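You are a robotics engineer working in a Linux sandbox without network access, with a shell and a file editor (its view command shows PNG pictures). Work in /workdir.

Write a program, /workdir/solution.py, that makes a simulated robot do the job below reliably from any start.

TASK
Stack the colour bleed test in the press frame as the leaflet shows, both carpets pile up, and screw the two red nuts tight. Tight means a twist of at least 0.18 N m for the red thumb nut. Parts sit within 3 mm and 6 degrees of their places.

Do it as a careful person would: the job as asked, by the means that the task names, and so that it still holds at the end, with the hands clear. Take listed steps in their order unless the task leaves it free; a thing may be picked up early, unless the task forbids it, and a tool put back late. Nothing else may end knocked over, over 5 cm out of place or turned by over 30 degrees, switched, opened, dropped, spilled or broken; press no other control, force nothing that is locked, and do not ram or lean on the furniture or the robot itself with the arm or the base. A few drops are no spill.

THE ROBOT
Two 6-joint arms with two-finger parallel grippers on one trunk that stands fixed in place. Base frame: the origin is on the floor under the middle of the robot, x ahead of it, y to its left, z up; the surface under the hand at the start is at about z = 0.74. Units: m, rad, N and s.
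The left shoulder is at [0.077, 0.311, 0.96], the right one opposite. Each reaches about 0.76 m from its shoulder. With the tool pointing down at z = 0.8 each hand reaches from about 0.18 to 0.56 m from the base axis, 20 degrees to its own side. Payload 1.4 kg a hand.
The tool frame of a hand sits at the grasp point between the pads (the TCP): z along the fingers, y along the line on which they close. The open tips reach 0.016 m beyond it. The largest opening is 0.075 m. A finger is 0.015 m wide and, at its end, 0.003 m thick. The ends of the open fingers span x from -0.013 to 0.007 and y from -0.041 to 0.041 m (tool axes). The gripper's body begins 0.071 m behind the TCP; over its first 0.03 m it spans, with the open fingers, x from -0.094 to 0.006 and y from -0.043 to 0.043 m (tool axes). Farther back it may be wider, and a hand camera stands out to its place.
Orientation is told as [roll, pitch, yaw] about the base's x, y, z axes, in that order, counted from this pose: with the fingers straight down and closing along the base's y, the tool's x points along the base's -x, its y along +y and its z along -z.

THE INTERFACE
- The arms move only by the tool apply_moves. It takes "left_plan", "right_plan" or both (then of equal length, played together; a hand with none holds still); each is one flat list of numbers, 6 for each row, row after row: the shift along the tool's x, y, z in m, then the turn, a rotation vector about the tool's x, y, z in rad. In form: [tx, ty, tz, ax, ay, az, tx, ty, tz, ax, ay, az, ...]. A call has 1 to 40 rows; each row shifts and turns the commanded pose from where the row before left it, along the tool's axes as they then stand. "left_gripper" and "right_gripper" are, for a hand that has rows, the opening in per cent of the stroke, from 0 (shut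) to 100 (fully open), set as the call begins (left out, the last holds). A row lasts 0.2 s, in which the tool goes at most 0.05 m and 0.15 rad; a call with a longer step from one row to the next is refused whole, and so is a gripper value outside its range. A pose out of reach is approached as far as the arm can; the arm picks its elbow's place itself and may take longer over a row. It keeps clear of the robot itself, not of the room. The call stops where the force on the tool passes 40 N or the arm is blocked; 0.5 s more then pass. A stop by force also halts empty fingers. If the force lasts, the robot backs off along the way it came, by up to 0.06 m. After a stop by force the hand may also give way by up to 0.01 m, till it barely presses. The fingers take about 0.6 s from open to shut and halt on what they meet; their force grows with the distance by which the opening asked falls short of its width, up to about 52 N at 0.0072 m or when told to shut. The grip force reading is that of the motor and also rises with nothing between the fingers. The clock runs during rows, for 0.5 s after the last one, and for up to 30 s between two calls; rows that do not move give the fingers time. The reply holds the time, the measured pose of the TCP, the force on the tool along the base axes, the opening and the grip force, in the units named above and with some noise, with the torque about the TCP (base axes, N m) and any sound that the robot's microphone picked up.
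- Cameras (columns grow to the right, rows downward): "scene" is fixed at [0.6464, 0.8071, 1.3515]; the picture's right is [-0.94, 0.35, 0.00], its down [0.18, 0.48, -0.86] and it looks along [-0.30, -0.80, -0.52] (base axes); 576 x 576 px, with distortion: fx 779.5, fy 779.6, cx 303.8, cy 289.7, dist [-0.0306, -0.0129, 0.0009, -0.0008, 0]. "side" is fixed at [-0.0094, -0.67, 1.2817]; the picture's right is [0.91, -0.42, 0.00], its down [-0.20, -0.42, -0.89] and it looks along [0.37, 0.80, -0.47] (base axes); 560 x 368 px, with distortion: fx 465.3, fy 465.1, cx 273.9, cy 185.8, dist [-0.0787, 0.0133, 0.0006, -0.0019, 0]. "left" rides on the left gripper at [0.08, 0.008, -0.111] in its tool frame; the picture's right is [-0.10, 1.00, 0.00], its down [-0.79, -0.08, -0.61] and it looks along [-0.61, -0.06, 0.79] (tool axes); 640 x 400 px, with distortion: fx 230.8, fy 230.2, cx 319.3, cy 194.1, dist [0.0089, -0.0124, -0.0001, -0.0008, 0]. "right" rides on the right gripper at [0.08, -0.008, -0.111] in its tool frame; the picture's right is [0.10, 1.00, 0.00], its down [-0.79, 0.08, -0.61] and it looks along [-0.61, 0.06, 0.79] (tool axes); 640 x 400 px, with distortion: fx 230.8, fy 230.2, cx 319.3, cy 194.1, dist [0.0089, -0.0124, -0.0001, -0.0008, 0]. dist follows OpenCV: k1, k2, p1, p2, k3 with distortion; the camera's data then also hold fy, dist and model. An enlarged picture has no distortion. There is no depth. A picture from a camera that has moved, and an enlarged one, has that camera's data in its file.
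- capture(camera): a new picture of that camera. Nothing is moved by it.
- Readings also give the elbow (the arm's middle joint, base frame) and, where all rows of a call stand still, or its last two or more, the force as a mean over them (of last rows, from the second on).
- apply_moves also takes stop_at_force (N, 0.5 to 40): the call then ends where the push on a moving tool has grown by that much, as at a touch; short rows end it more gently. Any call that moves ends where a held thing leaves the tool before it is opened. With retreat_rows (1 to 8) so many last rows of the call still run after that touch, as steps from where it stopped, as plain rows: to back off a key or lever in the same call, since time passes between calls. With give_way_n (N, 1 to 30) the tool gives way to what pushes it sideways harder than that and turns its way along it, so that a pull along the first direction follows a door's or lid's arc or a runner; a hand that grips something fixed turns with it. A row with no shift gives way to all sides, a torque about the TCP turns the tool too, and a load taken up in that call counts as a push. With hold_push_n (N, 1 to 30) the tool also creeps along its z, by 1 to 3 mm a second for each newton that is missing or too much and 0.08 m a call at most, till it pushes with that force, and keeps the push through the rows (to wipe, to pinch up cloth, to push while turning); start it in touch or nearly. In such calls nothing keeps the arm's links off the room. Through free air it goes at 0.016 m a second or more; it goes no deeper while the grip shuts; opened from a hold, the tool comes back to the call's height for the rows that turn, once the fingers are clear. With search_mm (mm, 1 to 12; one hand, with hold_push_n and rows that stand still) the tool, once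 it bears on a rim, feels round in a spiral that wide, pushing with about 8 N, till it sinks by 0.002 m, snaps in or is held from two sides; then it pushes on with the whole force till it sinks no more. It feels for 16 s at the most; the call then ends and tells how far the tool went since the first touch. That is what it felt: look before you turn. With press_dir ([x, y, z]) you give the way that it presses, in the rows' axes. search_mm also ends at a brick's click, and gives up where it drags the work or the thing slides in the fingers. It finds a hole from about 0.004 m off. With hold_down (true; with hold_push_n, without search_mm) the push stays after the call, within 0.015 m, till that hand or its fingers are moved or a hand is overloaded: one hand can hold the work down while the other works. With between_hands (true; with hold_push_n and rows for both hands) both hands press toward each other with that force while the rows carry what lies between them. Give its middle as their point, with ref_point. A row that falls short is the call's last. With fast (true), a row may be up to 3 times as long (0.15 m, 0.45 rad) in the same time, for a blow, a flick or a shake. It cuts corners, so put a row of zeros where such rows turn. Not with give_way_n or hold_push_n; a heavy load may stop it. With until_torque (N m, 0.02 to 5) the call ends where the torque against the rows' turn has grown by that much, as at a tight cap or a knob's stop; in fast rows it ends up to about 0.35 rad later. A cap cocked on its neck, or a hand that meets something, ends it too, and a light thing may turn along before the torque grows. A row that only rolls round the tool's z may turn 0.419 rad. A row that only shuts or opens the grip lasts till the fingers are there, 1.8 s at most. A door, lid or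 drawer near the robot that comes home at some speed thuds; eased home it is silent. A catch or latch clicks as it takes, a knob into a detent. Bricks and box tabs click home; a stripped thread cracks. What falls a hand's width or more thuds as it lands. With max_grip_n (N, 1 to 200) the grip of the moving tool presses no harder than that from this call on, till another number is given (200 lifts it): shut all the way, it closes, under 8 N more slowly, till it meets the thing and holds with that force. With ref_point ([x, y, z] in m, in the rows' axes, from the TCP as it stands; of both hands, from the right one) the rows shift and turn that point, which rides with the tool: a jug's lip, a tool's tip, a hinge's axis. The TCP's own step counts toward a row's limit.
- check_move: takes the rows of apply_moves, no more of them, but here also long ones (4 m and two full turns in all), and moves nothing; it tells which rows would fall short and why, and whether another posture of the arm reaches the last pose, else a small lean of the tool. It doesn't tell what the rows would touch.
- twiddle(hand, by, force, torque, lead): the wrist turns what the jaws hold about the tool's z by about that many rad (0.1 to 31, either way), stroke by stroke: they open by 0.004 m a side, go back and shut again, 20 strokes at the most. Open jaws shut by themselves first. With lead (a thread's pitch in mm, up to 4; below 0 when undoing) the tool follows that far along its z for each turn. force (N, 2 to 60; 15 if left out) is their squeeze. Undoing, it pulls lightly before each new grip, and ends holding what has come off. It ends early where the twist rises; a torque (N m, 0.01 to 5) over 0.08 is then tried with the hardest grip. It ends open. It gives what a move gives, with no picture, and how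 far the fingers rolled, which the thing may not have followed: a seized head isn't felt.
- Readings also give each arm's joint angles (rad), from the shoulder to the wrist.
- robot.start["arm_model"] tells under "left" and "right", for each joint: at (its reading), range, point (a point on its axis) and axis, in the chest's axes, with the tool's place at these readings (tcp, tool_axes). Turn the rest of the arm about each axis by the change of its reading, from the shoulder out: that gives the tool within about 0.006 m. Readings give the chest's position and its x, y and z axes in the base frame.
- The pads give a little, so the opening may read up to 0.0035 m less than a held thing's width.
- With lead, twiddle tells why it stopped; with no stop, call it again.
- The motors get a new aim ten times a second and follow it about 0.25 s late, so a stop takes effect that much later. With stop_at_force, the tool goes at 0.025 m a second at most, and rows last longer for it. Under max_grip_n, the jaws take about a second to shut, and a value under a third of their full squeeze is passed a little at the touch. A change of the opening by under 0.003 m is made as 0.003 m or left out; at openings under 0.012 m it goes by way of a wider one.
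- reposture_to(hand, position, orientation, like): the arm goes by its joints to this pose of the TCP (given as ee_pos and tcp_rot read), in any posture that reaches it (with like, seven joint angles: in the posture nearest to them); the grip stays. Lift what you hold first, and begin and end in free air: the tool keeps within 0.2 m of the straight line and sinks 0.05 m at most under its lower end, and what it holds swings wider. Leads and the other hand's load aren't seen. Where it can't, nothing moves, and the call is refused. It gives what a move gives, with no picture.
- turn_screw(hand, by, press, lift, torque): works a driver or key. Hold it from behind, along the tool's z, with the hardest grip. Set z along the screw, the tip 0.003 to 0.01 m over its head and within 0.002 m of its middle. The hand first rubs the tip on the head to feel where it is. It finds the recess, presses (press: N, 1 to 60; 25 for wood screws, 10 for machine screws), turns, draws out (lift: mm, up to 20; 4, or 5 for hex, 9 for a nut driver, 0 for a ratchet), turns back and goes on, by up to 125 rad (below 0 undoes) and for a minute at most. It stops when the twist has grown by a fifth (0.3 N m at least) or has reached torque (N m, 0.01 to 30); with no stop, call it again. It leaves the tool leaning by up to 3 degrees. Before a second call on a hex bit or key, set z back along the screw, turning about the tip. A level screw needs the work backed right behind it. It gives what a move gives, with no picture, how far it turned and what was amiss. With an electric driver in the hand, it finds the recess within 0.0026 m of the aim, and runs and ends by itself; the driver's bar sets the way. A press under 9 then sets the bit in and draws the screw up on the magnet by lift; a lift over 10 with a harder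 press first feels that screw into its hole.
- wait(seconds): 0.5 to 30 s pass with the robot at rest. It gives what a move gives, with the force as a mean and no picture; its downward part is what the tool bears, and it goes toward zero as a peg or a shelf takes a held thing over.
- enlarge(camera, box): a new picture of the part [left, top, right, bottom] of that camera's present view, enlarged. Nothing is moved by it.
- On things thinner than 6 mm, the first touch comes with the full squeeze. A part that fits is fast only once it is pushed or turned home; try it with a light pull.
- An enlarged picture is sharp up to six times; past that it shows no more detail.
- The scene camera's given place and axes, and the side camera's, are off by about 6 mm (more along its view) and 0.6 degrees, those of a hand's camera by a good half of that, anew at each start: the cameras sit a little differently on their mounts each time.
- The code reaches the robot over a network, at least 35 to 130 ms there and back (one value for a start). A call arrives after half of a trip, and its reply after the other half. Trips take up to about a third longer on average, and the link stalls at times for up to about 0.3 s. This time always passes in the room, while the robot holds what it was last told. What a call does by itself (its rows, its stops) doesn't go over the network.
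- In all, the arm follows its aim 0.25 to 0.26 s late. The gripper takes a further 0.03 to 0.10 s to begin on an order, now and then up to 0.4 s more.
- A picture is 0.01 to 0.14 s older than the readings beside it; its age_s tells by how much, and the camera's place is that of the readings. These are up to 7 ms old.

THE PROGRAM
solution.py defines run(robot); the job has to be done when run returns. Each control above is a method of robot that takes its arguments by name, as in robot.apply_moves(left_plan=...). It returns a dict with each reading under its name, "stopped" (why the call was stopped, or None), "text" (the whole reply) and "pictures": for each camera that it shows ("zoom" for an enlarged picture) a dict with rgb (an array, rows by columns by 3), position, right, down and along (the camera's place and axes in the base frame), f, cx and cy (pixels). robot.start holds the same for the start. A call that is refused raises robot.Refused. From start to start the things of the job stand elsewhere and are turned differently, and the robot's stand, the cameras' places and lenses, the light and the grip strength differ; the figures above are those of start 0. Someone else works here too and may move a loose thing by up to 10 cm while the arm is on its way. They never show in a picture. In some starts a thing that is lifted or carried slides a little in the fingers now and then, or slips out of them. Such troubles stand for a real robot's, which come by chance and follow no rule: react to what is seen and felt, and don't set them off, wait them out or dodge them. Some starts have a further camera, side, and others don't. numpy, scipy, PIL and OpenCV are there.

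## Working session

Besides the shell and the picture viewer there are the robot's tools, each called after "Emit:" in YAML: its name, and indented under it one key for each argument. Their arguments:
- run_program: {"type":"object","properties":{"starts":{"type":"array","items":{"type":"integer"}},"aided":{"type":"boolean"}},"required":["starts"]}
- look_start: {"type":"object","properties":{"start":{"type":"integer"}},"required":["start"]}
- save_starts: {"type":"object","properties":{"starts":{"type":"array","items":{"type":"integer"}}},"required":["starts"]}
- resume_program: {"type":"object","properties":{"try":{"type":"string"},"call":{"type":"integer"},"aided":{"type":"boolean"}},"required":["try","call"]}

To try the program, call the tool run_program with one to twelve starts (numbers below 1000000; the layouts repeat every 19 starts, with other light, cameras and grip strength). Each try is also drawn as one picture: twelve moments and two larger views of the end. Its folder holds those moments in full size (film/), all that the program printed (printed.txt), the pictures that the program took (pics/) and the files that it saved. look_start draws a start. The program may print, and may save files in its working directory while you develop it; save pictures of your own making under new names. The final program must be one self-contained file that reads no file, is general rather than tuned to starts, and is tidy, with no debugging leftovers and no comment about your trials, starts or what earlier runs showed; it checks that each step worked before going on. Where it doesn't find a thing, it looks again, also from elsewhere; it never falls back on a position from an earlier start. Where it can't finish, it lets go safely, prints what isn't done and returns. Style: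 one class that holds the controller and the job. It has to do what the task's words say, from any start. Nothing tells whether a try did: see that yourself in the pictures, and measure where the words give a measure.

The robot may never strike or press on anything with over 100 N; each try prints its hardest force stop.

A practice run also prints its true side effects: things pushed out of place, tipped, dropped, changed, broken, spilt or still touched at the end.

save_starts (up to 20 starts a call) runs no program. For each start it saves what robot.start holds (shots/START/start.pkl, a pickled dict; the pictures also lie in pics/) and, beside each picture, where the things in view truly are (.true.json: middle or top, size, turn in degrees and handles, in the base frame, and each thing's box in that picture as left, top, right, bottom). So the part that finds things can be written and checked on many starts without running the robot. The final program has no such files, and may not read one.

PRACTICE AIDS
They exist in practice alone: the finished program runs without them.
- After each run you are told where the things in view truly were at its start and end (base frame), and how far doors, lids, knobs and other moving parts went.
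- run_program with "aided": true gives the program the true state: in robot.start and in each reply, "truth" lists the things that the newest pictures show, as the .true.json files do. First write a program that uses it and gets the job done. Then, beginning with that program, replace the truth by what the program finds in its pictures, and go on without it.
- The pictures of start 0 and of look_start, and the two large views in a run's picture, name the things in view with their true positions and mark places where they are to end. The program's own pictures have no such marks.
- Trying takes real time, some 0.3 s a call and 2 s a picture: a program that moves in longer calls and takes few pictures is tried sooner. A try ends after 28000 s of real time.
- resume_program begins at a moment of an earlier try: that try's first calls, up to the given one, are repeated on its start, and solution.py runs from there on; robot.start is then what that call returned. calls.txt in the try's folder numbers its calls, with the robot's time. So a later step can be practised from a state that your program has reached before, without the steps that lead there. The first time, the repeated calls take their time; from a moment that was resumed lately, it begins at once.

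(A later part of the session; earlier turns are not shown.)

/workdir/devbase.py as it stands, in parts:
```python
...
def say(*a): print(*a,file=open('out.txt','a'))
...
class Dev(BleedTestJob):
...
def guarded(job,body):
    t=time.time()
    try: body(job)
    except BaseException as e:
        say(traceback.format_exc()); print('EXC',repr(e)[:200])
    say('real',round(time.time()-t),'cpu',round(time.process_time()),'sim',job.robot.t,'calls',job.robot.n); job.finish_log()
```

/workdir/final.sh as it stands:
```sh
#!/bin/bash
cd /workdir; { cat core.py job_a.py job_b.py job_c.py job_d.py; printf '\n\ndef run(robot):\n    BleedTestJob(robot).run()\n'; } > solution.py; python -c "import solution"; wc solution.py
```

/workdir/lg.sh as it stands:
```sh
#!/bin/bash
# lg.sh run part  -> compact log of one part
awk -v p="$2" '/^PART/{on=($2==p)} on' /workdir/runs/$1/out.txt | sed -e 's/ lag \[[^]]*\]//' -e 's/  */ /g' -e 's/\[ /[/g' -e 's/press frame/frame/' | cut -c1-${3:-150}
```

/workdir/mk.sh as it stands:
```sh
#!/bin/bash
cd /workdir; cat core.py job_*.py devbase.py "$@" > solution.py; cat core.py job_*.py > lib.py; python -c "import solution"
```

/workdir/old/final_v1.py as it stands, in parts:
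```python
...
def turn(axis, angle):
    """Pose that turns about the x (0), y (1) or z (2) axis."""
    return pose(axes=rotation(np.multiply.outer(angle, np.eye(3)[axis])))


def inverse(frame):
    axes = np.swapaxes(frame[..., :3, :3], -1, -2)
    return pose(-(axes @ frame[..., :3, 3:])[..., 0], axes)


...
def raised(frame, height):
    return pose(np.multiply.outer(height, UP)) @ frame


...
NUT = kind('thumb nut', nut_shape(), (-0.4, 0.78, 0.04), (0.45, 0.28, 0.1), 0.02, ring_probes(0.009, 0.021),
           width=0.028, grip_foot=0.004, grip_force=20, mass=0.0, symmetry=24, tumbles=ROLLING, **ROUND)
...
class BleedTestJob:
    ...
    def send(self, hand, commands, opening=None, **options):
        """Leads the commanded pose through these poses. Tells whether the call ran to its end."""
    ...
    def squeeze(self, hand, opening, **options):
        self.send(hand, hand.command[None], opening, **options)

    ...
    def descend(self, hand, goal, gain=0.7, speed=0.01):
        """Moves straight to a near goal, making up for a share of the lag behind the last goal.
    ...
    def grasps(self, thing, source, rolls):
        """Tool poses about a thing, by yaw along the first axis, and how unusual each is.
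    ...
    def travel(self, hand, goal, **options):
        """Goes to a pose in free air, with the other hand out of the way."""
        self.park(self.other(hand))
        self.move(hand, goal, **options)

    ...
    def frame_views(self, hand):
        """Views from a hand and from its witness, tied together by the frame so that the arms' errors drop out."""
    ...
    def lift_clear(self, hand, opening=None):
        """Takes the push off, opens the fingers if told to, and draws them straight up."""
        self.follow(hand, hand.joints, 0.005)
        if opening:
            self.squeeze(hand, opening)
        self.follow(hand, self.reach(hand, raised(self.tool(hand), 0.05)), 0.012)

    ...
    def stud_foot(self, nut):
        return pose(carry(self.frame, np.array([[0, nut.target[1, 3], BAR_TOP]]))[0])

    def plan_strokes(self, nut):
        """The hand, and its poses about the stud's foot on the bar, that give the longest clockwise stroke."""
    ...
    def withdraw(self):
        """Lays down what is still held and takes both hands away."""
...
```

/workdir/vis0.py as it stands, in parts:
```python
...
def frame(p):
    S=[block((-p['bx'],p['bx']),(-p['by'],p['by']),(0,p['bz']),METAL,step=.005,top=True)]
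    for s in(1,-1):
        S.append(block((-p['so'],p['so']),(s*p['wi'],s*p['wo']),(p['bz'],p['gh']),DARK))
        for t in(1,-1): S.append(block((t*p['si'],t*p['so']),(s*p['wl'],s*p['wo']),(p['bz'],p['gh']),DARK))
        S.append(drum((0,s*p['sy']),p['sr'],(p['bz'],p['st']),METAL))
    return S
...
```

Emit:
run_program:
  starts: [113,114,115,116,117,118,119,225,339,453,567,681]
  aided: false

```text
start 113: the program ran to its end; ended at 1281 s after 708 calls; force stops 0; side effects: none; picture: runs/041_start113/film.png
truly, at the start (base frame, m): red carpet specimen middle [0.33, 0.239, 0.757], turned -68.0 degrees; white felt pad middle [0.401, 0.264, 0.755], turned -67.0 degrees; amber divider plate middle [0.456, -0.164, 0.755], turned -73.0 degrees; blue carpet specimen middle [0.385, -0.187, 0.757], turned -69.0 degrees; white felt pad middle [0.471, 0.29, 0.755], turned -72.0 degrees; pressure bar middle [0.239, 0.038, 0.754], turned -104.0 degrees; press load middle [0.269, -0.096, 0.771], turned -177.0 degrees; red thumb nut middle [0.465, -0.06, 0.75], turned 18.0 degrees; red thumb nut middle [0.284, -0.161, 0.75], turned -154.0 degrees; specimen rest middle [0.401, 0.264, 0.746], turned -70.0 degrees; specimen rest middle [0.421, -0.176, 0.746], turned -71.0 degrees; press frame middle [0.385, 0.025, 0.783], turned -90.0 degrees; leaflet middle [0.642, 0.117, 0.873], turned -92.0 degrees; blue tube plug middle [0.306, 0.453, 0.747], turned 1.0 degrees; blue tube plug middle [0.226, 0.453, 0.747], turned 1.0 degrees
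truly, at the end (base frame, m): red carpet specimen middle [0.384, 0.024, 0.76], turned -90.0 degrees; white felt pad middle [0.385, 0.024, 0.768], turned -90.0 degrees; amber divider plate middle [0.386, 0.025, 0.773], turned -90.0 degrees; blue carpet specimen middle [0.386, 0.025, 0.781], turned -90.0 degrees; white felt pad middle [0.385, 0.025, 0.789], turned -90.0 degrees; pressure bar middle [0.386, 0.024, 0.805], turned -90.0 degrees; press load middle [0.386, 0.023, 0.832], turned -177.0 degrees; red thumb nut middle [0.385, 0.097, 0.811], turned 45.0 degrees; red thumb nut middle [0.385, -0.047, 0.811], turned -145.0 degrees; blue tube plug middle [0.226, 0.453, 0.747], turned 1.0 degrees; blue tube plug middle [0.306, 0.453, 0.747], turned 1.0 degrees; specimen rest middle [0.401, 0.264, 0.746], turned -70.0 degrees; green tube plug middle [0.266, 0.633, 0.747], turned 1.0 degrees; green tube plug middle [0.186, 0.633, 0.747], turned 1.0 degrees; yellow tube plug middle [0.346, 0.633, 0.747], turned 1.0 degrees; specimen rest middle [0.421, -0.176, 0.746], turned -71.0 degrees
The test is stacked and both thumb nuts are tight.

start 114: the program ran to its end; ended at 1301 s after 717 calls; force stops 0; side effects: none; picture: runs/041_start114/film.png
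truly, at the start (base frame, m): red carpet specimen middle [0.31, 0.208, 0.757], turned -81.0 degrees; white felt pad middle [0.385, 0.217, 0.755], turned -80.0 degrees; amber divider plate middle [0.418, -0.179, 0.755], turned -95.0 degrees; blue carpet specimen middle [0.343, -0.175, 0.757], turned -91.0 degrees; white felt pad middle [0.459, 0.226, 0.755], turned -85.0 degrees; pressure bar middle [0.217, 0.152, 0.754], turned -86.0 degrees; press load middle [0.218, -0.186, 0.771], turned -147.0 degrees; red thumb nut middle [0.473, 0.01, 0.75], turned 32.0 degrees; red thumb nut middle [0.258, -0.101, 0.75], turned 90.0 degrees; specimen rest middle [0.38, -0.177, 0.746], turned -93.0 degrees; press frame middle [0.385, 0.025, 0.783], turned -90.0 degrees; specimen rest middle [0.385, 0.217, 0.746], turned -83.0 degrees; leaflet middle [0.649, -0.054, 0.873], turned -87.0 degrees; blue tube plug middle [0.306, 0.453, 0.747], turned 1.0 degrees; blue tube plug middle [0.226, 0.453, 0.747], turned 1.0 degrees
truly, at the end (base frame, m): red carpet specimen middle [0.386, 0.025, 0.76], turned -90.0 degrees; white felt pad middle [0.385, 0.024, 0.789], turned -90.0 degrees; amber divider plate middle [0.386, 0.026, 0.773], turned -90.0 degrees; blue carpet specimen middle [0.386, 0.026, 0.781], turned -90.0 degrees; white felt pad middle [0.385, 0.024, 0.768], turned -91.0 degrees; pressure bar middle [0.385, 0.026, 0.805], turned -91.0 degrees; press load middle [0.385, 0.026, 0.832], turned -175.0 degrees; red thumb nut middle [0.385, 0.097, 0.811], turned 13.0 degrees; red thumb nut middle [0.385, -0.047, 0.811], turned 20.0 degrees; blue tube plug middle [0.226, 0.453, 0.747], turned 1.0 degrees; blue tube plug middle [0.306, 0.453, 0.747], turned 1.0 degrees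; specimen rest middle [0.385, 0.217, 0.746], turned -83.0 degrees; green tube plug middle [0.266, 0.633, 0.747], turned 1.0 degrees; green tube plug middle [0.186, 0.633, 0.747], turned 1.0 degrees; yellow tube plug middle [0.346, 0.633, 0.747], turned 1.0 degrees; specimen rest middle [0.38, -0.177, 0.746], turned -93.0 degrees
Mishap: the thumb nut is not seen in the fingers.
The test is stacked and both thumb nuts are tight.

start 115: the program ran to its end; ended at 1266 s after 696 calls; force stops 0; side effects: none; picture: runs/041_start115/film.png
truly, at the start (base frame, m): red carpet specimen middle [0.426, 0.209, 0.757], turned -83.0 degrees; white felt pad middle [0.501, 0.216, 0.755], turned -82.0 degrees; amber divider plate middle [0.578, -0.184, 0.755], turned -89.0 degrees; blue carpet specimen middle [0.503, -0.188, 0.757], turned -85.0 degrees; white felt pad middle [0.576, 0.223, 0.755], turned -87.0 degrees; pressure bar middle [0.31, 0.036, 0.754], turned -77.0 degrees; press load middle [0.557, -0.33, 0.771], turned -49.0 degrees; red thumb nut middle [0.333, -0.285, 0.75], turned -125.0 degrees; red thumb nut middle [0.38, -0.185, 0.75], turned -163.0 degrees; blue tube plug middle [0.326, 0.403, 0.747], turned 1.0 degrees; blue tube plug middle [0.406, 0.403, 0.747], turned 1.0 degrees; green tube plug middle [0.286, 0.583, 0.747], turned 1.0 degrees; green tube plug middle [0.366, 0.583, 0.747], turned 1.0 degrees; specimen rest middle [0.54, -0.186, 0.746], turned -87.0 degrees; press frame middle [0.485, -0.025, 0.783], turned -90.0 degrees; yellow tube plug middle [0.446, 0.583, 0.747], turned 1.0 degrees
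truly, at the end (base frame, m): red carpet specimen middle [0.485, -0.026, 0.76], turned -90.0 degrees; white felt pad middle [0.485, -0.026, 0.768], turned -90.0 degrees; amber divider plate middle [0.486, -0.025, 0.773], turned -91.0 degrees; blue carpet specimen middle [0.486, -0.025, 0.781], turned -90.0 degrees; white felt pad middle [0.486, -0.026, 0.789], turned -90.0 degrees; pressure bar middle [0.486, -0.024, 0.805], turned -90.0 degrees; press load middle [0.486, -0.024, 0.832], turned -48.0 degrees; red thumb nut middle [0.485, -0.097, 0.811], turned -120.0 degrees; red thumb nut middle [0.486, 0.047, 0.811], turned -159.0 degrees; blue tube plug middle [0.326, 0.403, 0.747], turned 1.0 degrees; blue tube plug middle [0.406, 0.403, 0.747], turned 1.0 degrees; green tube plug middle [0.286, 0.583, 0.747], turned 1.0 degrees; green tube plug middle [0.366, 0.583, 0.747], turned 1.0 degrees; yellow tube plug middle [0.446, 0.583, 0.747], turned 1.0 degrees; specimen rest middle [0.495, 0.216, 0.746], turned -85.0 degrees; red carpet strip middle [0.175, -0.762, 0.788], turned -180.0 degrees
The test is stacked and both thumb nuts are tight.

start 116: the program ran to its end; ended at 1306 s after 705 calls; force stops 0; side effects: none; picture: runs/041_start116/film.png
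truly, at the start (base frame, m): red carpet specimen middle [0.46, 0.141, 0.757], turned -93.0 degrees; white felt pad middle [0.534, 0.134, 0.755], turned -92.0 degrees; amber divider plate middle [0.556, -0.298, 0.755], turned -70.0 degrees; blue carpet specimen middle [0.487, -0.326, 0.757], turned -66.0 degrees; white felt pad middle [0.609, 0.128, 0.755], turned -97.0 degrees; pressure bar middle [0.331, -0.094, 0.754], turned -65.0 degrees; press load middle [0.587, -0.043, 0.771], turned 83.0 degrees; red thumb nut middle [0.364, -0.301, 0.75], turned 0.0 degrees; red thumb nut middle [0.402, -0.225, 0.75], turned 11.0 degrees; blue tube plug middle [0.326, 0.353, 0.747], turned 1.0 degrees; green tube plug middle [0.286, 0.533, 0.747], turned 1.0 degrees; green tube plug middle [0.366, 0.533, 0.747], turned 1.0 degrees; press frame middle [0.485, -0.075, 0.783], turned -90.0 degrees; blue tube plug middle [0.406, 0.353, 0.747], turned 1.0 degrees; specimen rest middle [0.521, -0.312, 0.746], turned -68.0 degrees; yellow tube plug middle [0.446, 0.533, 0.747], turned 1.0 degrees
truly, at the end (base frame, m): red carpet specimen middle [0.485, -0.076, 0.76], turned -90.0 degrees; white felt pad middle [0.486, -0.076, 0.789], turned -90.0 degrees; amber divider plate middle [0.486, -0.075, 0.773], turned -90.0 degrees; blue carpet specimen middle [0.486, -0.075, 0.781], turned 90.0 degrees; white felt pad middle [0.486, -0.075, 0.768], turned -90.0 degrees; pressure bar middle [0.486, -0.075, 0.805], turned -90.0 degrees; press load middle [0.486, -0.074, 0.832], turned 83.0 degrees; red thumb nut middle [0.485, -0.147, 0.811], turned -28.0 degrees; red thumb nut middle [0.485, -0.003, 0.811], turned 21.0 degrees; blue tube plug middle [0.326, 0.353, 0.747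], turned 1.0 degrees; green tube plug middle [0.286, 0.533, 0.747], turned 1.0 degrees; blue tube plug middle [0.406, 0.353, 0.747], turned 1.0 degrees; green tube plug middle [0.366, 0.533, 0.747], turned 1.0 degrees; yellow tube plug middle [0.446, 0.533, 0.747], turned 1.0 degrees; specimen rest middle [0.521, -0.312, 0.746], turned -68.0 degrees
Mishap: the pressure bar is not where it was.
The test is stacked and both thumb nuts are tight.

start 117: the program ran to its end; ended at 1211 s after 673 calls; force stops 0; side effects: none; picture: runs/041_start117/film.png
truly, at the start (base frame, m): red carpet specimen middle [0.34, 0.174, 0.757], turned -99.0 degrees; white felt pad middle [0.413, 0.159, 0.755], turned -98.0 degrees; amber divider plate middle [0.489, -0.254, 0.755], turned -81.0 degrees; blue carpet specimen middle [0.416, -0.269, 0.757], turned -77.0 degrees; white felt pad middle [0.487, 0.144, 0.755], turned -103.0 degrees; pressure bar middle [0.529, -0.067, 0.754], turned 95.0 degrees; press load middle [0.247, -0.112, 0.771], turned -123.0 degrees; red thumb nut middle [0.342, -0.028, 0.75], turned -81.0 degrees; red thumb nut middle [0.354, -0.081, 0.75], turned -140.0 degrees; press frame middle [0.435, -0.075, 0.783], turned -90.0 degrees; specimen rest middle [0.453, -0.262, 0.746], turned -79.0 degrees; specimen rest middle [0.413, 0.159, 0.746], turned -101.0 degrees; blue tube plug middle [0.276, 0.353, 0.747], turned 1.0 degrees; blue tube plug middle [0.356, 0.353, 0.747], turned 1.0 degrees; leaflet middle [0.686, -0.093, 0.873], turned -92.0 degrees
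truly, at the end (base frame, m): red carpet specimen middle [0.434, -0.075, 0.76], turned -90.0 degrees; white felt pad middle [0.436, -0.074, 0.789], turned -90.0 degrees; amber divider plate middle [0.436, -0.075, 0.773], turned -90.0 degrees; blue carpet specimen middle [0.436, -0.074, 0.781], turned -90.0 degrees; white felt pad middle [0.436, -0.074, 0.768], turned -90.0 degrees; pressure bar middle [0.435, -0.075, 0.805], turned 90.0 degrees; press load middle [0.435, -0.074, 0.832], turned -124.0 degrees; red thumb nut middle [0.435, -0.003, 0.811], turned -78.0 degrees; red thumb nut middle [0.435, -0.147, 0.811], turned -139.0 degrees; blue tube plug middle [0.276, 0.353, 0.747], turned 1.0 degrees; blue tube plug middle [0.356, 0.353, 0.747], turned 1.0 degrees; green tube plug middle [0.236, 0.533, 0.747], turned 1.0 degrees; green tube plug middle [0.316, 0.533, 0.747], turned 1.0 degrees; yellow tube plug middle [0.396, 0.533, 0.747], turned 1.0 degrees; specimen rest middle [0.453, -0.262, 0.746], turned -79.0 degrees; specimen rest middle [0.413, 0.159, 0.746], turned -101.0 degrees
The test is stacked and both thumb nuts are tight.

start 118: the program ran to its end; ended at 1331 s after 706 calls; force stops 0; side effects: none; picture: runs/041_start118/film.png
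truly, at the start (base frame, m): red carpet specimen middle [0.304, 0.267, 0.757], turned -110.0 degrees; white felt pad middle [0.373, 0.239, 0.755], turned -109.0 degrees; amber divider plate middle [0.443, -0.211, 0.755], turned -79.0 degrees; blue carpet specimen middle [0.369, -0.227, 0.757], turned -75.0 degrees; white felt pad middle [0.443, 0.212, 0.755], turned -114.0 degrees; pressure bar middle [0.212, 0.079, 0.754], turned -82.0 degrees; press load middle [0.271, -0.159, 0.771], turned -114.0 degrees; red thumb nut middle [0.3, -0.051, 0.75], turned 67.0 degrees; red thumb nut middle [0.467, -0.018, 0.75], turned -129.0 degrees; specimen rest middle [0.373, 0.239, 0.746], turned -112.0 degrees; press frame middle [0.385, 0.025, 0.783], turned -90.0 degrees; specimen rest middle [0.406, -0.219, 0.746], turned -77.0 degrees; leaflet middle [0.626, 0.006, 0.873], turned -94.0 degrees; blue tube plug middle [0.306, 0.453, 0.747], turned 1.0 degrees; blue tube plug middle [0.226, 0.453, 0.747], turned 1.0 degrees
truly, at the end (base frame, m): red carpet specimen middle [0.385, 0.025, 0.76], turned -91.0 degrees; white felt pad middle [0.385, 0.025, 0.768], turned -90.0 degrees; amber divider plate middle [0.384, 0.025, 0.773], turned -90.0 degrees; blue carpet specimen middle [0.384, 0.026, 0.781], turned -90.0 degrees; white felt pad middle [0.386, 0.026, 0.789], turned -90.0 degrees; pressure bar middle [0.385, 0.024, 0.805], turned -90.0 degrees; press load middle [0.385, 0.024, 0.832], turned -115.0 degrees; red thumb nut middle [0.385, -0.047, 0.811], turned 62.0 degrees; red thumb nut middle [0.385, 0.097, 0.811], turned -134.0 degrees; blue tube plug middle [0.226, 0.453, 0.747], turned 1.0 degrees; blue tube plug middle [0.306, 0.453, 0.747], turned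 1.0 degrees; specimen rest middle [0.373, 0.239, 0.746], turned -112.0 degrees; green tube plug middle [0.266, 0.633, 0.747], turned 1.0 degrees; specimen rest middle [0.406, -0.219, 0.746], turned -77.0 degrees; green tube plug middle [0.186, 0.633, 0.747], turned 1.0 degrees; yellow tube plug middle [0.346, 0.633, 0.747], turned 1.0 degrees
The test is stacked and both thumb nuts are tight.

start 119: the program ran to its end; ended at 1337 s after 717 calls; force stops 0; side effects: none; picture: runs/041_start119/film.png
truly, at the start (base frame, m): red carpet specimen middle [0.236, 0.162, 0.757], turned -96.0 degrees; white felt pad middle [0.31, 0.152, 0.755], turned -95.0 degrees; amber divider plate middle [0.481, -0.234, 0.755], turned -85.0 degrees; blue carpet specimen middle [0.406, -0.243, 0.757], turned -81.0 degrees; white felt pad middle [0.384, 0.141, 0.755], turned -100.0 degrees; pressure bar middle [0.236, -0.072, 0.754], turned -127.0 degrees; press load middle [0.3, -0.294, 0.771], turned 138.0 degrees; red thumb nut middle [0.482, 0.014, 0.75], turned -19.0 degrees; red thumb nut middle [0.319, -0.216, 0.75], turned 109.0 degrees; specimen rest middle [0.443, -0.239, 0.746], turned -83.0 degrees; specimen rest middle [0.31, 0.152, 0.746], turned -98.0 degrees; press frame middle [0.385, -0.025, 0.783], turned -90.0 degrees; leaflet middle [0.635, -0.043, 0.873], turned -89.0 degrees; blue tube plug middle [0.306, 0.403, 0.747], turned 1.0 degrees; blue tube plug middle [0.226, 0.403, 0.747], turned 1.0 degrees
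truly, at the end (base frame, m): red carpet specimen middle [0.386, -0.025, 0.76], turned -90.0 degrees; white felt pad middle [0.384, -0.026, 0.768], turned -90.0 degrees; amber divider plate middle [0.384, -0.025, 0.773], turned -90.0 degrees; blue carpet specimen middle [0.384, -0.026, 0.781], turned -90.0 degrees; white felt pad middle [0.386, -0.026, 0.789], turned -90.0 degrees; pressure bar middle [0.385, -0.025, 0.805], turned -90.0 degrees; press load middle [0.385, -0.025, 0.832], turned 144.0 degrees; red thumb nut middle [0.385, 0.047, 0.811], turned -26.0 degrees; red thumb nut middle [0.385, -0.097, 0.811], turned 57.0 degrees; blue tube plug middle [0.226, 0.403, 0.747], turned 1.0 degrees; blue tube plug middle [0.306, 0.403, 0.747], turned 1.0 degrees; green tube plug middle [0.266, 0.583, 0.747], turned 1.0 degrees; green tube plug middle [0.186, 0.583, 0.747], turned 1.0 degrees; yellow tube plug middle [0.346, 0.583, 0.747], turned 1.0 degrees; specimen rest middle [0.31, 0.152, 0.746], turned -98.0 degrees; specimen rest middle [0.443, -0.239, 0.746], turned -83.0 degrees
The test is stacked and both thumb nuts are tight.

start 225: the program ran to its end; ended at 1229 s after 679 calls; force stops 0; side effects: none; picture: runs/041_start225/film.png
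truly, at the start (base frame, m): red carpet specimen middle [0.277, 0.106, 0.757], turned -94.0 degrees; white felt pad middle [0.352, 0.098, 0.755], turned -93.0 degrees; amber divider plate middle [0.445, -0.27, 0.755], turned -96.0 degrees; blue carpet specimen middle [0.37, -0.265, 0.757], turned -92.0 degrees; white felt pad middle [0.426, 0.089, 0.755], turned -98.0 degrees; pressure bar middle [0.204, -0.228, 0.754], turned -88.0 degrees; press load middle [0.315, -0.359, 0.771], turned 178.0 degrees; red thumb nut middle [0.296, -0.189, 0.75], turned 162.0 degrees; red thumb nut middle [0.378, -0.364, 0.75], turned -176.0 degrees; press frame middle [0.385, -0.075, 0.783], turned -90.0 degrees; specimen rest middle [0.352, 0.098, 0.746], turned -96.0 degrees; specimen rest middle [0.408, -0.267, 0.746], turned -94.0 degrees; blue tube plug middle [0.306, 0.353, 0.747], turned 1.0 degrees; blue tube plug middle [0.226, 0.353, 0.747], turned 1.0 degrees; leaflet middle [0.676, -0.031, 0.873], turned -87.0 degrees
truly, at the end (base frame, m): red carpet specimen middle [0.385, -0.075, 0.76], turned -90.0 degrees; white felt pad middle [0.385, -0.076, 0.768], turned -90.0 degrees; amber divider plate middle [0.386, -0.076, 0.773], turned -90.0 degrees; blue carpet specimen middle [0.384, -0.075, 0.781], turned -90.0 degrees; white felt pad middle [0.385, -0.076, 0.789], turned -90.0 degrees; pressure bar middle [0.386, -0.074, 0.806], turned -90.0 degrees; press load middle [0.385, -0.075, 0.833], turned 180.0 degrees; red thumb nut middle [0.384, -0.003, 0.811], turned 174.0 degrees; red thumb nut middle [0.385, -0.147, 0.811], turned -164.0 degrees; blue tube plug middle [0.226, 0.353, 0.747], turned 1.0 degrees; blue tube plug middle [0.306, 0.353, 0.747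], turned 1.0 degrees; green tube plug middle [0.266, 0.533, 0.747], turned 1.0 degrees; green tube plug middle [0.186, 0.533, 0.747], turned 1.0 degrees; yellow tube plug middle [0.346, 0.533, 0.747], turned 1.0 degrees; specimen rest middle [0.408, -0.267, 0.746], turned -94.0 degrees; specimen rest middle [0.352, 0.098, 0.746], turned -96.0 degrees
The test is stacked and both thumb nuts are tight.

start 339: the program ran to its end; ended at 1231 s after 670 calls; force stops 0; side effects: none; picture: runs/041_start339/film.png
truly, at the start (base frame, m): red carpet specimen middle [0.277, 0.106, 0.757], turned -94.0 degrees; white felt pad middle [0.352, 0.098, 0.755], turned -93.0 degrees; amber divider plate middle [0.445, -0.27, 0.755], turned -96.0 degrees; blue carpet specimen middle [0.37, -0.265, 0.757], turned -92.0 degrees; white felt pad middle [0.426, 0.089, 0.755], turned -98.0 degrees; pressure bar middle [0.204, -0.228, 0.754], turned -88.0 degrees; press load middle [0.315, -0.359, 0.771], turned 178.0 degrees; red thumb nut middle [0.296, -0.189, 0.75], turned 162.0 degrees; red thumb nut middle [0.378, -0.364, 0.75], turned -176.0 degrees; specimen rest middle [0.352, 0.098, 0.746], turned -96.0 degrees; press frame middle [0.385, -0.075, 0.783], turned -90.0 degrees; specimen rest middle [0.408, -0.267, 0.746], turned -94.0 degrees; blue tube plug middle [0.306, 0.353, 0.747], turned 1.0 degrees; blue tube plug middle [0.226, 0.353, 0.747], turned 1.0 degrees; leaflet middle [0.676, -0.031, 0.873], turned -87.0 degrees
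truly, at the end (base frame, m): red carpet specimen middle [0.385, -0.076, 0.76], turned -90.0 degrees; white felt pad middle [0.385, -0.075, 0.768], turned -90.0 degrees; amber divider plate middle [0.385, -0.074, 0.773], turned -90.0 degrees; blue carpet specimen middle [0.384, -0.074, 0.781], turned -90.0 degrees; white felt pad middle [0.386, -0.076, 0.789], turned -90.0 degrees; pressure bar middle [0.386, -0.075, 0.805], turned -90.0 degrees; press load middle [0.386, -0.074, 0.832], turned -180.0 degrees; red thumb nut middle [0.385, -0.003, 0.811], turned 167.0 degrees; red thumb nut middle [0.385, -0.147, 0.811], turned -168.0 degrees; blue tube plug middle [0.226, 0.353, 0.747], turned 1.0 degrees; blue tube plug middle [0.306, 0.353, 0.747], turned 1.0 degrees; green tube plug middle [0.266, 0.533, 0.747], turned 1.0 degrees; green tube plug middle [0.186, 0.533, 0.747], turned 1.0 degrees; yellow tube plug middle [0.346, 0.533, 0.747], turned 1.0 degrees; specimen rest middle [0.408, -0.267, 0.746], turned -94.0 degrees; specimen rest middle [0.352, 0.098, 0.746], turned -96.0 degrees
The test is stacked and both thumb nuts are tight.

start 453: the program ran to its end; ended at 1196 s after 670 calls; force stops 0; side effects: none; picture: runs/041_start453/film.png
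truly, at the start (base frame, m): red carpet specimen middle [0.277, 0.106, 0.757], turned -94.0 degrees; white felt pad middle [0.352, 0.098, 0.755], turned -93.0 degrees; amber divider plate middle [0.445, -0.27, 0.755], turned -96.0 degrees; blue carpet specimen middle [0.37, -0.265, 0.757], turned -92.0 degrees; white felt pad middle [0.426, 0.089, 0.755], turned -98.0 degrees; pressure bar middle [0.204, -0.228, 0.754], turned -88.0 degrees; press load middle [0.315, -0.359, 0.771], turned 178.0 degrees; red thumb nut middle [0.296, -0.189, 0.75], turned 162.0 degrees; red thumb nut middle [0.378, -0.364, 0.75], turned -176.0 degrees; specimen rest middle [0.352, 0.098, 0.746], turned -96.0 degrees; press frame middle [0.385, -0.075, 0.783], turned -90.0 degrees; specimen rest middle [0.408, -0.267, 0.746], turned -94.0 degrees; blue tube plug middle [0.306, 0.353, 0.747], turned 1.0 degrees; blue tube plug middle [0.226, 0.353, 0.747], turned 1.0 degrees; leaflet middle [0.676, -0.031, 0.873], turned -87.0 degrees
truly, at the end (base frame, m): red carpet specimen middle [0.384, -0.076, 0.76], turned -90.0 degrees; white felt pad middle [0.384, -0.075, 0.768], turned -90.0 degrees; amber divider plate middle [0.385, -0.076, 0.773], turned -89.0 degrees; blue carpet specimen middle [0.386, -0.075, 0.781], turned -90.0 degrees; white felt pad middle [0.386, -0.076, 0.789], turned -90.0 degrees; pressure bar middle [0.385, -0.074, 0.806], turned -90.0 degrees; press load middle [0.386, -0.074, 0.833], turned -180.0 degrees; red thumb nut middle [0.385, -0.003, 0.811], turned 179.0 degrees; red thumb nut middle [0.385, -0.147, 0.811], turned -169.0 degrees; blue tube plug middle [0.226, 0.353, 0.747], turned 1.0 degrees; blue tube plug middle [0.306, 0.353, 0.747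], turned 1.0 degrees; green tube plug middle [0.266, 0.533, 0.747], turned 1.0 degrees; green tube plug middle [0.186, 0.533, 0.747], turned 1.0 degrees; yellow tube plug middle [0.346, 0.533, 0.747], turned 1.0 degrees; specimen rest middle [0.408, -0.267, 0.746], turned -94.0 degrees; specimen rest middle [0.352, 0.098, 0.746], turned -96.0 degrees
The test is stacked and both thumb nuts are tight.

start 567: the program ran to its end; ended at 1248 s after 697 calls; force stops 0; side effects: none; picture: runs/041_start567/film.png
truly, at the start (base frame, m): red carpet specimen middle [0.277, 0.106, 0.757], turned -94.0 degrees; white felt pad middle [0.352, 0.098, 0.755], turned -93.0 degrees; amber divider plate middle [0.445, -0.27, 0.755], turned -96.0 degrees; blue carpet specimen middle [0.37, -0.265, 0.757], turned -92.0 degrees; white felt pad middle [0.426, 0.089, 0.755], turned -98.0 degrees; pressure bar middle [0.204, -0.228, 0.754], turned -88.0 degrees; press load middle [0.315, -0.359, 0.771], turned 178.0 degrees; red thumb nut middle [0.296, -0.189, 0.75], turned 162.0 degrees; red thumb nut middle [0.378, -0.364, 0.75], turned -176.0 degrees; press frame middle [0.385, -0.075, 0.783], turned -90.0 degrees; specimen rest middle [0.408, -0.267, 0.746], turned -94.0 degrees; specimen rest middle [0.352, 0.098, 0.746], turned -96.0 degrees; leaflet middle [0.676, -0.031, 0.873], turned -87.0 degrees; blue tube plug middle [0.306, 0.353, 0.747], turned 1.0 degrees; blue tube plug middle [0.226, 0.353, 0.747], turned 1.0 degrees
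truly, at the end (base frame, m): red carpet specimen middle [0.385, -0.076, 0.76], turned -90.0 degrees; white felt pad middle [0.385, -0.076, 0.768], turned -90.0 degrees; amber divider plate middle [0.386, -0.075, 0.773], turned -90.0 degrees; blue carpet specimen middle [0.385, -0.075, 0.781], turned -90.0 degrees; white felt pad middle [0.386, -0.076, 0.789], turned -90.0 degrees; pressure bar middle [0.386, -0.074, 0.805], turned -90.0 degrees; press load middle [0.386, -0.075, 0.832], turned 180.0 degrees; red thumb nut middle [0.385, -0.003, 0.811], turned -179.0 degrees; red thumb nut middle [0.385, -0.147, 0.811], turned 172.0 degrees; blue tube plug middle [0.226, 0.353, 0.747], turned 1.0 degrees; blue tube plug middle [0.306, 0.353, 0.747], turned 1.0 degrees; green tube plug middle [0.266, 0.533, 0.747], turned 1.0 degrees; green tube plug middle [0.186, 0.533, 0.747], turned 1.0 degrees; yellow tube plug middle [0.346, 0.533, 0.747], turned 1.0 degrees; specimen rest middle [0.408, -0.267, 0.746], turned -94.0 degrees; specimen rest middle [0.352, 0.098, 0.746], turned -96.0 degrees
The test is stacked and both thumb nuts are tight.

start 681: the program ran to its end; ended at 1257 s after 680 calls; force stops 0; side effects: none; picture: runs/041_start681/film.png
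truly, at the start (base frame, m): red carpet specimen middle [0.277, 0.106, 0.757], turned -94.0 degrees; white felt pad middle [0.352, 0.098, 0.755], turned -93.0 degrees; amber divider plate middle [0.445, -0.27, 0.755], turned -96.0 degrees; blue carpet specimen middle [0.37, -0.265, 0.757], turned -92.0 degrees; white felt pad middle [0.426, 0.089, 0.755], turned -98.0 degrees; pressure bar middle [0.204, -0.228, 0.754], turned -88.0 degrees; press load middle [0.315, -0.359, 0.771], turned 178.0 degrees; red thumb nut middle [0.296, -0.189, 0.75], turned 162.0 degrees; red thumb nut middle [0.378, -0.364, 0.75], turned -176.0 degrees; press frame middle [0.385, -0.075, 0.783], turned -90.0 degrees; specimen rest middle [0.352, 0.098, 0.746], turned -96.0 degrees; specimen rest middle [0.408, -0.267, 0.746], turned -94.0 degrees; leaflet middle [0.676, -0.031, 0.873], turned -87.0 degrees; blue tube plug middle [0.306, 0.353, 0.747], turned 1.0 degrees; blue tube plug middle [0.226, 0.353, 0.747], turned 1.0 degrees
truly, at the end (base frame, m): red carpet specimen middle [0.386, -0.076, 0.76], turned -90.0 degrees; white felt pad middle [0.386, -0.076, 0.768], turned -90.0 degrees; amber divider plate middle [0.385, -0.075, 0.773], turned -90.0 degrees; blue carpet specimen middle [0.385, -0.075, 0.781], turned -90.0 degrees; white felt pad middle [0.386, -0.076, 0.789], turned -90.0 degrees; pressure bar middle [0.385, -0.075, 0.805], turned -90.0 degrees; press load middle [0.385, -0.075, 0.832], turned 179.0 degrees; red thumb nut middle [0.385, -0.003, 0.811], turned 162.0 degrees; red thumb nut middle [0.385, -0.147, 0.811], turned -168.0 degrees; blue tube plug middle [0.226, 0.353, 0.747], turned 1.0 degrees; blue tube plug middle [0.306, 0.353, 0.747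], turned 1.0 degrees; green tube plug middle [0.266, 0.533, 0.747], turned 1.0 degrees; green tube plug middle [0.186, 0.533, 0.747], turned 1.0 degrees; yellow tube plug middle [0.346, 0.533, 0.747], turned 1.0 degrees; specimen rest middle [0.408, -0.267, 0.746], turned -94.0 degrees; specimen rest middle [0.352, 0.098, 0.746], turned -96.0 degrees
The test is stacked and both thumb nuts are tight.
```

```bash
cd /workdir
cat > meas.py <<'E'
def nut_yaw(j,nut):
    c=(j.frame@nut.target)[:2,3]; T=[t for t in j.robot.truth if t['name']=='red thumb nut']
    return min(T,key=lambda t:np.linalg.norm(np.array(t['centre'][:2])-c))['yaw']
def ramp(j,hand,nut,tools,what,steps):
    out=[]; y0=nut_yaw(j,nut); foot=j.stud_foot(nut)
    for k in range(steps):
        c=hand.command; goal=foot@turn(2,-np.radians(.6))@inverse(foot)@c
        j.send(hand,np.array([goal,goal,goal,goal])); r=j.reading
        moved=(y0-nut_yaw(j,nut)+180)%360-180; out.append('%.2f/%g'%(r[hand.name+'_moment'][2],moved))
        if moved>=3: break
    say('RAMP',what,hand.name,' '.join(out))
def body(j):
    Dev.run(j)
    for nut in j.things[-2:]:
        plan=j.plan_strokes(nut); hand=plan.hand; wide=NUT.width+.016; g=plan.grasps[len(plan.grasps)//3]
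        j.travel(hand,raised(j.stud_foot(nut)@g,.04),opening=wide); j.frame_views(hand); tool=j.stud_foot(nut)@g
        for h in (.025,.012,.004,0): j.descend(hand,raised(tool,h))
        ramp(j,hand,nut,tool,'open',6)
        j.squeeze(hand,0,max_grip_n=40)
        ramp(j,hand,nut,tool,'shut',40)
        j.lift_clear(hand,wide)
    j.withdraw()
def run(robot): guarded(Dev(robot),body)
E
./mk.sh meas.py
```

```text
(no output)
```

Emit:
run_program:
  starts: [2090,2097,2106]
  aided: true

```text
start 2090: the program ran to its end; ended at 1333 s after 748 calls; force stops 0; side effects: none; picture: runs/042_start2090/film.png
truly, at the start (base frame, m): red carpet specimen middle [0.31, 0.208, 0.757], turned -81.0 degrees; white felt pad middle [0.385, 0.217, 0.755], turned -80.0 degrees; amber divider plate middle [0.418, -0.179, 0.755], turned -95.0 degrees; blue carpet specimen middle [0.343, -0.175, 0.757], turned -91.0 degrees; white felt pad middle [0.459, 0.227, 0.755], turned -85.0 degrees; pressure bar middle [0.217, 0.152, 0.754], turned -86.0 degrees; press load middle [0.219, -0.186, 0.771], turned -147.0 degrees; red thumb nut middle [0.473, 0.011, 0.75], turned 32.0 degrees; red thumb nut middle [0.258, -0.101, 0.75], turned 90.0 degrees; press frame middle [0.385, 0.025, 0.783], turned -90.0 degrees; specimen rest middle [0.38, -0.177, 0.746], turned -93.0 degrees; specimen rest middle [0.385, 0.217, 0.746], turned -83.0 degrees; leaflet middle [0.649, -0.053, 0.873], turned -87.0 degrees; blue tube plug middle [0.306, 0.453, 0.747], turned 1.0 degrees; blue tube plug middle [0.226, 0.453, 0.747], turned 1.0 degrees
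truly, at the end (base frame, m): red carpet specimen middle [0.386, 0.025, 0.76], turned -90.0 degrees; white felt pad middle [0.387, 0.025, 0.768], turned -90.0 degrees; amber divider plate middle [0.386, 0.026, 0.773], turned -90.0 degrees; blue carpet specimen middle [0.385, 0.025, 0.781], turned -90.0 degrees; white felt pad middle [0.387, 0.025, 0.789], turned -90.0 degrees; pressure bar middle [0.387, 0.026, 0.805], turned -90.0 degrees; press load middle [0.387, 0.026, 0.832], turned 154.0 degrees; red thumb nut middle [0.386, 0.097, 0.811], turned 37.0 degrees; red thumb nut middle [0.385, -0.047, 0.811], turned 81.0 degrees; blue tube plug middle [0.226, 0.453, 0.747], turned 1.0 degrees; blue tube plug middle [0.306, 0.453, 0.747], turned 1.0 degrees; specimen rest middle [0.385, 0.218, 0.746], turned -83.0 degrees; green tube plug middle [0.266, 0.633, 0.747], turned 1.0 degrees; green tube plug middle [0.186, 0.633, 0.747], turned 1.0 degrees; yellow tube plug middle [0.346, 0.633, 0.747], turned 1.0 degrees; specimen rest middle [0.38, -0.177, 0.746], turned -93.0 degrees
Mishap: the thumb nut is not seen in the fingers.
The test is stacked and both thumb nuts are tight.

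start 2097: the program ran to its end; ended at 1339 s after 753 calls; force stops 0; side effects: none; picture: runs/042_start2097/film.png
truly, at the start (base frame, m): red carpet specimen middle [0.413, 0.224, 0.757], turned -78.0 degrees; white felt pad middle [0.487, 0.237, 0.755], turned -77.0 degrees; amber divider plate middle [0.594, -0.172, 0.755], turned -58.0 degrees; blue carpet specimen middle [0.532, -0.214, 0.757], turned -54.0 degrees; white felt pad middle [0.561, 0.25, 0.755], turned -82.0 degrees; pressure bar middle [0.315, 0.053, 0.754], turned -68.0 degrees; press load middle [0.314, -0.167, 0.771], turned 146.0 degrees; red thumb nut middle [0.418, -0.111, 0.75], turned 9.0 degrees; red thumb nut middle [0.4, -0.224, 0.75], turned 8.0 degrees; specimen rest middle [0.487, 0.237, 0.746], turned -80.0 degrees; press frame middle [0.485, 0.025, 0.783], turned -90.0 degrees; specimen rest middle [0.563, -0.193, 0.746], turned -56.0 degrees; blue tube plug middle [0.326, 0.453, 0.747], turned 1.0 degrees; blue tube plug middle [0.406, 0.453, 0.747], turned 1.0 degrees
truly, at the end (base frame, m): red carpet specimen middle [0.485, 0.024, 0.76], turned -90.0 degrees; white felt pad middle [0.485, 0.024, 0.768], turned -90.0 degrees; amber divider plate middle [0.485, 0.026, 0.773], turned 90.0 degrees; blue carpet specimen middle [0.486, 0.026, 0.781], turned 90.0 degrees; white felt pad middle [0.486, 0.024, 0.789], turned -90.0 degrees; pressure bar middle [0.486, 0.025, 0.805], turned -90.0 degrees; press load middle [0.486, 0.025, 0.832], turned 145.0 degrees; red thumb nut middle [0.485, 0.097, 0.811], turned 10.0 degrees; red thumb nut middle [0.485, -0.047, 0.811], turned 12.0 degrees; blue tube plug middle [0.326, 0.453, 0.747],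 turned 1.0 degrees; blue tube plug middle [0.406, 0.453, 0.747], turned 1.0 degrees; green tube plug middle [0.286, 0.633, 0.747], turned 1.0 degrees; green tube plug middle [0.366, 0.633, 0.747], turned 1.0 degrees; specimen rest middle [0.487, 0.237, 0.746], turned -80.0 degrees; red carpet strip middle [0.175, -0.712, 0.788], turned -180.0 degrees; yellow tube plug middle [0.446, 0.633, 0.747], turned 1.0 degrees
Mishap: the amber plate slipped out of the fingers.
Mishap: the fingers did not close on the amber plate.
The test is stacked and both thumb nuts are tight.

start 2106: the program ran to its end; ended at 1280 s after 716 calls; force stops 0; side effects: none; picture: runs/042_start2106/film.png
truly, at the start (base frame, m): red carpet specimen middle [0.277, 0.106, 0.757], turned -94.0 degrees; white felt pad middle [0.352, 0.098, 0.755], turned -93.0 degrees; amber divider plate middle [0.445, -0.27, 0.755], turned -96.0 degrees; blue carpet specimen middle [0.37, -0.265, 0.757], turned -92.0 degrees; white felt pad middle [0.426, 0.089, 0.755], turned -98.0 degrees; pressure bar middle [0.204, -0.228, 0.754], turned -88.0 degrees; press load middle [0.315, -0.359, 0.771], turned 178.0 degrees; red thumb nut middle [0.296, -0.189, 0.75], turned 162.0 degrees; red thumb nut middle [0.378, -0.364, 0.75], turned -176.0 degrees; specimen rest middle [0.408, -0.267, 0.746], turned -94.0 degrees; press frame middle [0.385, -0.075, 0.783], turned -90.0 degrees; specimen rest middle [0.352, 0.098, 0.746], turned -96.0 degrees; leaflet middle [0.676, -0.031, 0.873], turned -87.0 degrees; blue tube plug middle [0.306, 0.353, 0.747], turned 1.0 degrees; blue tube plug middle [0.226, 0.353, 0.747], turned 1.0 degrees
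truly, at the end (base frame, m): red carpet specimen middle [0.384, -0.074, 0.76], turned -90.0 degrees; white felt pad middle [0.384, -0.074, 0.768], turned -90.0 degrees; amber divider plate middle [0.384, -0.074, 0.773], turned -90.0 degrees; blue carpet specimen middle [0.384, -0.075, 0.781], turned -90.0 degrees; white felt pad middle [0.385, -0.075, 0.789], turned -90.0 degrees; pressure bar middle [0.385, -0.075, 0.805], turned -90.0 degrees; press load middle [0.385, -0.075, 0.832], turned 180.0 degrees; red thumb nut middle [0.384, -0.003, 0.811], turned 164.0 degrees; red thumb nut middle [0.384, -0.147, 0.811], turned -166.0 degrees; blue tube plug middle [0.226, 0.353, 0.747], turned 1.0 degrees; blue tube plug middle [0.306, 0.353, 0.747], turned 1.0 degrees; green tube plug middle [0.266, 0.533, 0.747], turned 1.0 degrees; green tube plug middle [0.186, 0.533, 0.747], turned 1.0 degrees; yellow tube plug middle [0.346, 0.533, 0.747], turned 1.0 degrees; specimen rest middle [0.408, -0.267, 0.746], turned -94.0 degrees; specimen rest middle [0.352, 0.098, 0.746], turned -96.0 degrees
The test is stacked and both thumb nuts are tight.
```

```bash
cd /workdir; ./final.sh; cmp solution.py old/final_v1.py && echo restored; grep -h RAMP runs/042_*/out.txt; ./lg.sh 042_start2090 7 150 | grep -v "^ step" | head -40; ./lg.sh 042_start2097 2 150 | grep -v "^ step" | head -36
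```

```text
 1437  8975 77908 solution.py
restored
RAMP open left 0.00/0 -0.01/0 0.02/0 -0.01/0 0.01/0 -0.01/0
RAMP shut left 0.14/0 0.17/0 0.25/1 0.24/1 0.26/1 0.31/2 0.30/2 0.35/3
RAMP open left 0.00/0 0.02/0 0.01/0 0.00/0 0.00/0 -0.01/0
RAMP shut left 0.06/0 0.08/0 0.12/0 0.22/0 0.29/1 0.17/2 0.29/2 0.25/2 0.32/2 0.34/3
RAMP open left 0.05/0 0.04/0 0.01/0 0.01/0 0.02/0 0.05/0
RAMP shut left 0.08/0 0.13/0 0.13/0 0.18/0 0.21/1 0.25/1 0.33/1 0.23/2 0.28/3
RAMP open right 0.02/0 0.03/0 0.02/0 0.01/0 0.01/0 -0.04/0
RAMP shut right 0.16/0 0.12/0 0.24/0 0.19/0 0.20/1 0.25/1 0.27/2 0.23/2 0.17/3
RAMP open right 0.00/0 -0.01/0 0.02/0 -0.01/0 0.00/0 0.04/0
RAMP shut right 0.07/0 0.16/1 0.21/1 0.21/1 0.26/1 0.23/2 0.20/3
RAMP open right 0.02/0 0.00/0 0.01/0 0.02/0 0.03/0 0.04/0
RAMP shut right 0.09/0 0.18/0 0.21/0 0.24/1 0.23/1 0.23/2 0.18/2 0.25/3
PART 7 thumb nut 429 596.7
 PICK left cost 1.2 yaw 45 tilt 0 shift [0.0007 0.0007 0.02 ]
 fit [433] thumb nut 0.75 [90] [5.8 3.5 3.2 0. -0. -3.2]
 fit [436] thumb nut 0.73 [92] [-0.5 -0.2 -0.5 0. -0. 0.4]
 fit [436] thumb nut 0.73 [92] [-0.6 -0.2 -0.5 0. -0. 0.4]
 squeeze 440 0.0265 19.3
 WITNESS 443 True [47. -207. 262.]
 fit [445] frame 0.65 [154] [1. -0.1 2.4 -2.4 1. 3.6]
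 fit [445] frame 0.66 [156] [0.4 -0.9 5.3 -9.9 12.5 3.8]
 fit [447] frame 0.83 [259] [-0.3 -0.3 0.7 -1. 0.6 1.8]
 fit [445, 447] thumb nut 0.53 [53, 35] [0.2 0.5 -0.6 -0.3 0.1 -0. ]
 fit [445, 447] thumb nut 0.54 [53, 34] [0.9 1.3 -2.3 -12.7 8.7 0.4]
 REGROUP 447 Trouble('the thumb nut is not seen in the fingers')
 WITNESS 452 True [46. -206. 260.]
 fit [454] frame 0.75 [127] [0.7 -0.1 0. -0.5 1.4 0.1]
 fit [454] frame 0.75 [127] [0.6 -0.1 0. -2.3 4.3 0.3]
 fit [456] frame 0.80 [289] [-0.6 0. 0.5 -2. 1.1 1.7]
 fit [454, 456] thumb nut 0.72 [53, 35] [0.5 0.6 -0.8 -0.2 0.2 -0. ]
 fit [454, 456] thumb nut 0.82 [52, 34] [1.2 1.4 -2.4 -6.6 2.1 -0. ]
 SEEN line_up [2.9 1. 28. -0.5 -0. 0.2] aside 3.1
 TRUTH watch thumb nut true [3. 73. 124.] 33.0 0 mine-true [-0.1 0.1 -0. ] yaw -89.7 tilt 0.5
 fit [459] frame 0.74 [140] [0.7 -0.6 0.1 -0.1 2.3 -1.3]
 fit [459] frame 0.74 [140] [0.6 -0.6 0.2 0.1 6.2 -1.7]
 fit [461] frame 0.81 [287] [-0.5 -0.2 0.8 -1.4 0.2 1.9]
 fit [459, 461] thumb nut 0.82 [54, 33] [-0.1 0. -0.2 -0.1 0. -0. ]
 fit [459, 461] thumb nut 0.83 [54, 33] [-0.1 0. -0.3 -6. 4.6 -0.3]
 SEEN line_up [1.3 2. 8.8 -0.6 0.2 0.2] aside 2.4
 TRUTH watch thumb nut true [2. 74. 105.] 33.0 1 mine-true [-0.7 0.1 -0.2] yaw -89.7 tilt 0.7
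 fit [465] frame 0.73 [134] [0.4 -0.7 -0.5 0.1 1.5 -1.2]
 fit [465] frame 0.76 [131] [0.1 -0.7 -1. -4.7 22.6 -0.7]
 fit [467] frame 0.77 [261] [-0.5 -0.1 0.9 -1.1 0.3 1.7]
 fit [467] frame 0.77 [263] [-0.4 -0.3 1. -1.9 0.2 2.1]
 fit [465, 467] thumb nut 0.74 [52, 28] [0.3 0.1 -0.3 -0.2 0.1 0. ]
 fit [465, 467] thumb nut 0.81 [52, 26] [0.8 0.6 -1.5 -11.2 8.3 -0.7]
 SEEN line_up [-1.5 -0.4 1.4 -0.2 -0.2 -0.1] aside 1.6
 TRUTH watch thumb nut true [0. 72. 98.] 33.0 1 mine-true [-1.5 -0.3 -0.6] yaw -90.2 tilt 0.3
 fit [470] frame 0.72 [137] [0.8 -0.9 -0.5 -0. 1.6 -0.9]
 fit [470] frame 0.74 [137] [0.7 -0.9 -0.6 0.8 5.8 -2. ]
 fit [472] frame 0.81 [259] [-0.2 -0.1 0.7 -1.1 0.2 1.7]
 fit [470, 472] thumb nut 0.86 [52, 33] [-0.2 -0.1 0.3 0.1 -0.2 0. ]
PART 2 amber plate 182 232.6
 PICK right cost 2.3 yaw -60 tilt 29 shift [-0. -0.0009 0.0149]
 fit [187] amber plate 0.83 [150] [-0.1 -0.3 3. -0.2 -0.1 22.9]
 fit [190] amber plate 0.79 [150] [0.1 -0.2 -0.4 -0.8 -0.4 -0.5]
 squeeze 194 0.0431 14.6
 !! 196 apply_moves ['stopped in row 8 (right hand): the held thing left the tool; the commanded pose is now the measured one']
 REGROUP 197 Trouble('the amber plate slipped out of the fingers')
 fit [202, 205] amber plate 0.78 [151, 171] [-1.5 0.5 1.9 -0. -0.2 33.7]
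 fit [202, 205] amber plate 0.57 [176, 175] [-2.1 2.6 3. 0.1 -0.2 -18.7]
 fit [202, 205] amber plate 0.21 [153, 130] [0.8 -3. 0. -0. -0. 47.6]
 fit [202, 205] amber plate 0.24 [149, 127] [-4.6 -11.4 -0. -0. 0. 66.1]
 fit [202, 205] amber plate 0.26 [203, 197] [3.2 3. 0.6 -0. 0. 120.4]
 fit [202, 205] amber plate 0.20 [152, 141] [-4.1 -0.7 0.1 -0. -0. -42.4]
 fit [202, 205] amber plate 0.16 [174, 151] [-3.9 -1. -0.1 0. 0. 13.3]
 fit [202, 205] amber plate 0.84 [151, 211] [-0.7 0.7 1. 9.1 -126.9 12.7]
 fit [202, 205] amber plate 0.82 [200, 223] [-5.3 1. 10.5 64.8 -228. -47.7]
 fit [202, 205] amber plate 0.25 [168, 166] [-1.1 -0.6 1. -217.7 -40.6 169. ]
 fit [202, 205] amber plate 0.25 [150, 127] [-5.9 -11.5 2.4 47. 3.3 147.2]
 fit [202, 205] amber plate 0.35 [203, 195] [-7.3 7.7 6.1 -105.9 120.3 217.4]
 fit [202, 205] amber plate 0.20 [154, 143] [-4.5 0.3 1.1 13.4 -28.2 -82. ]
 fit [202, 205] amber plate 0.50 [203, 177] [-7.2 4.5 -3. 366.4 241.1 -390.4]
 fit [202, 205] amber plate 0.83 [151, 171] [13.7 -2.7 -4.4 13.2 -101.6 -73.2]
 fit [202, 205] amber plate 0.14 [104, 131] [3.8 -1.2 4.7 67.2 65.8 -32.1]
 fit [202, 205] amber plate 0.29 [109, 103] [-1.6 1.1 -8.3 -118.5 -22.8 -8.6]
 fit [202, 205] amber plate 0.56 [139, 108] [-1.7 -4.4 -5.5 25.9 -17.9 -16.1]
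 TRUTH FOUND amber plate true [109. -240. 15.] -61.0 0 mine-true [-0.4 -1.8 0.2] yaw -61.2 tilt 0.0
 PICK right cost 6.9 yaw -62 tilt 10 shift [0. 0.0258 0.0145]
 fit [208] amber plate 0.81 [150] [2.5 0.8 1.8 0.3 0.1 9.1]
 fit [211] amber plate 0.81 [150] [1.2 0.2 -0.7 0.3 0.1 -0. ]
 squeeze 215 0.0 45.0
 REGROUP 215 Trouble('the fingers did not close on the amber plate')
 squeeze 219 0.014 0.0
 fit [222, 225] amber plate 0.82 [176, 174] [-0.5 1.5 2.5 -0. -0.2 -9. ]
 fit [222, 225] amber plate 0.61 [176, 174] [-3.8 1.5 3.5 0.1 -0.2 59.7]
 fit [222, 225] amber plate 0.15 [149, 124] [-2.3 1.6 -0. 0. 0. 0.9]
 fit [222, 225] amber plate 0.22 [132, 123] [-3.4 -8.5 -0.3 0. -0. 16.8]
```

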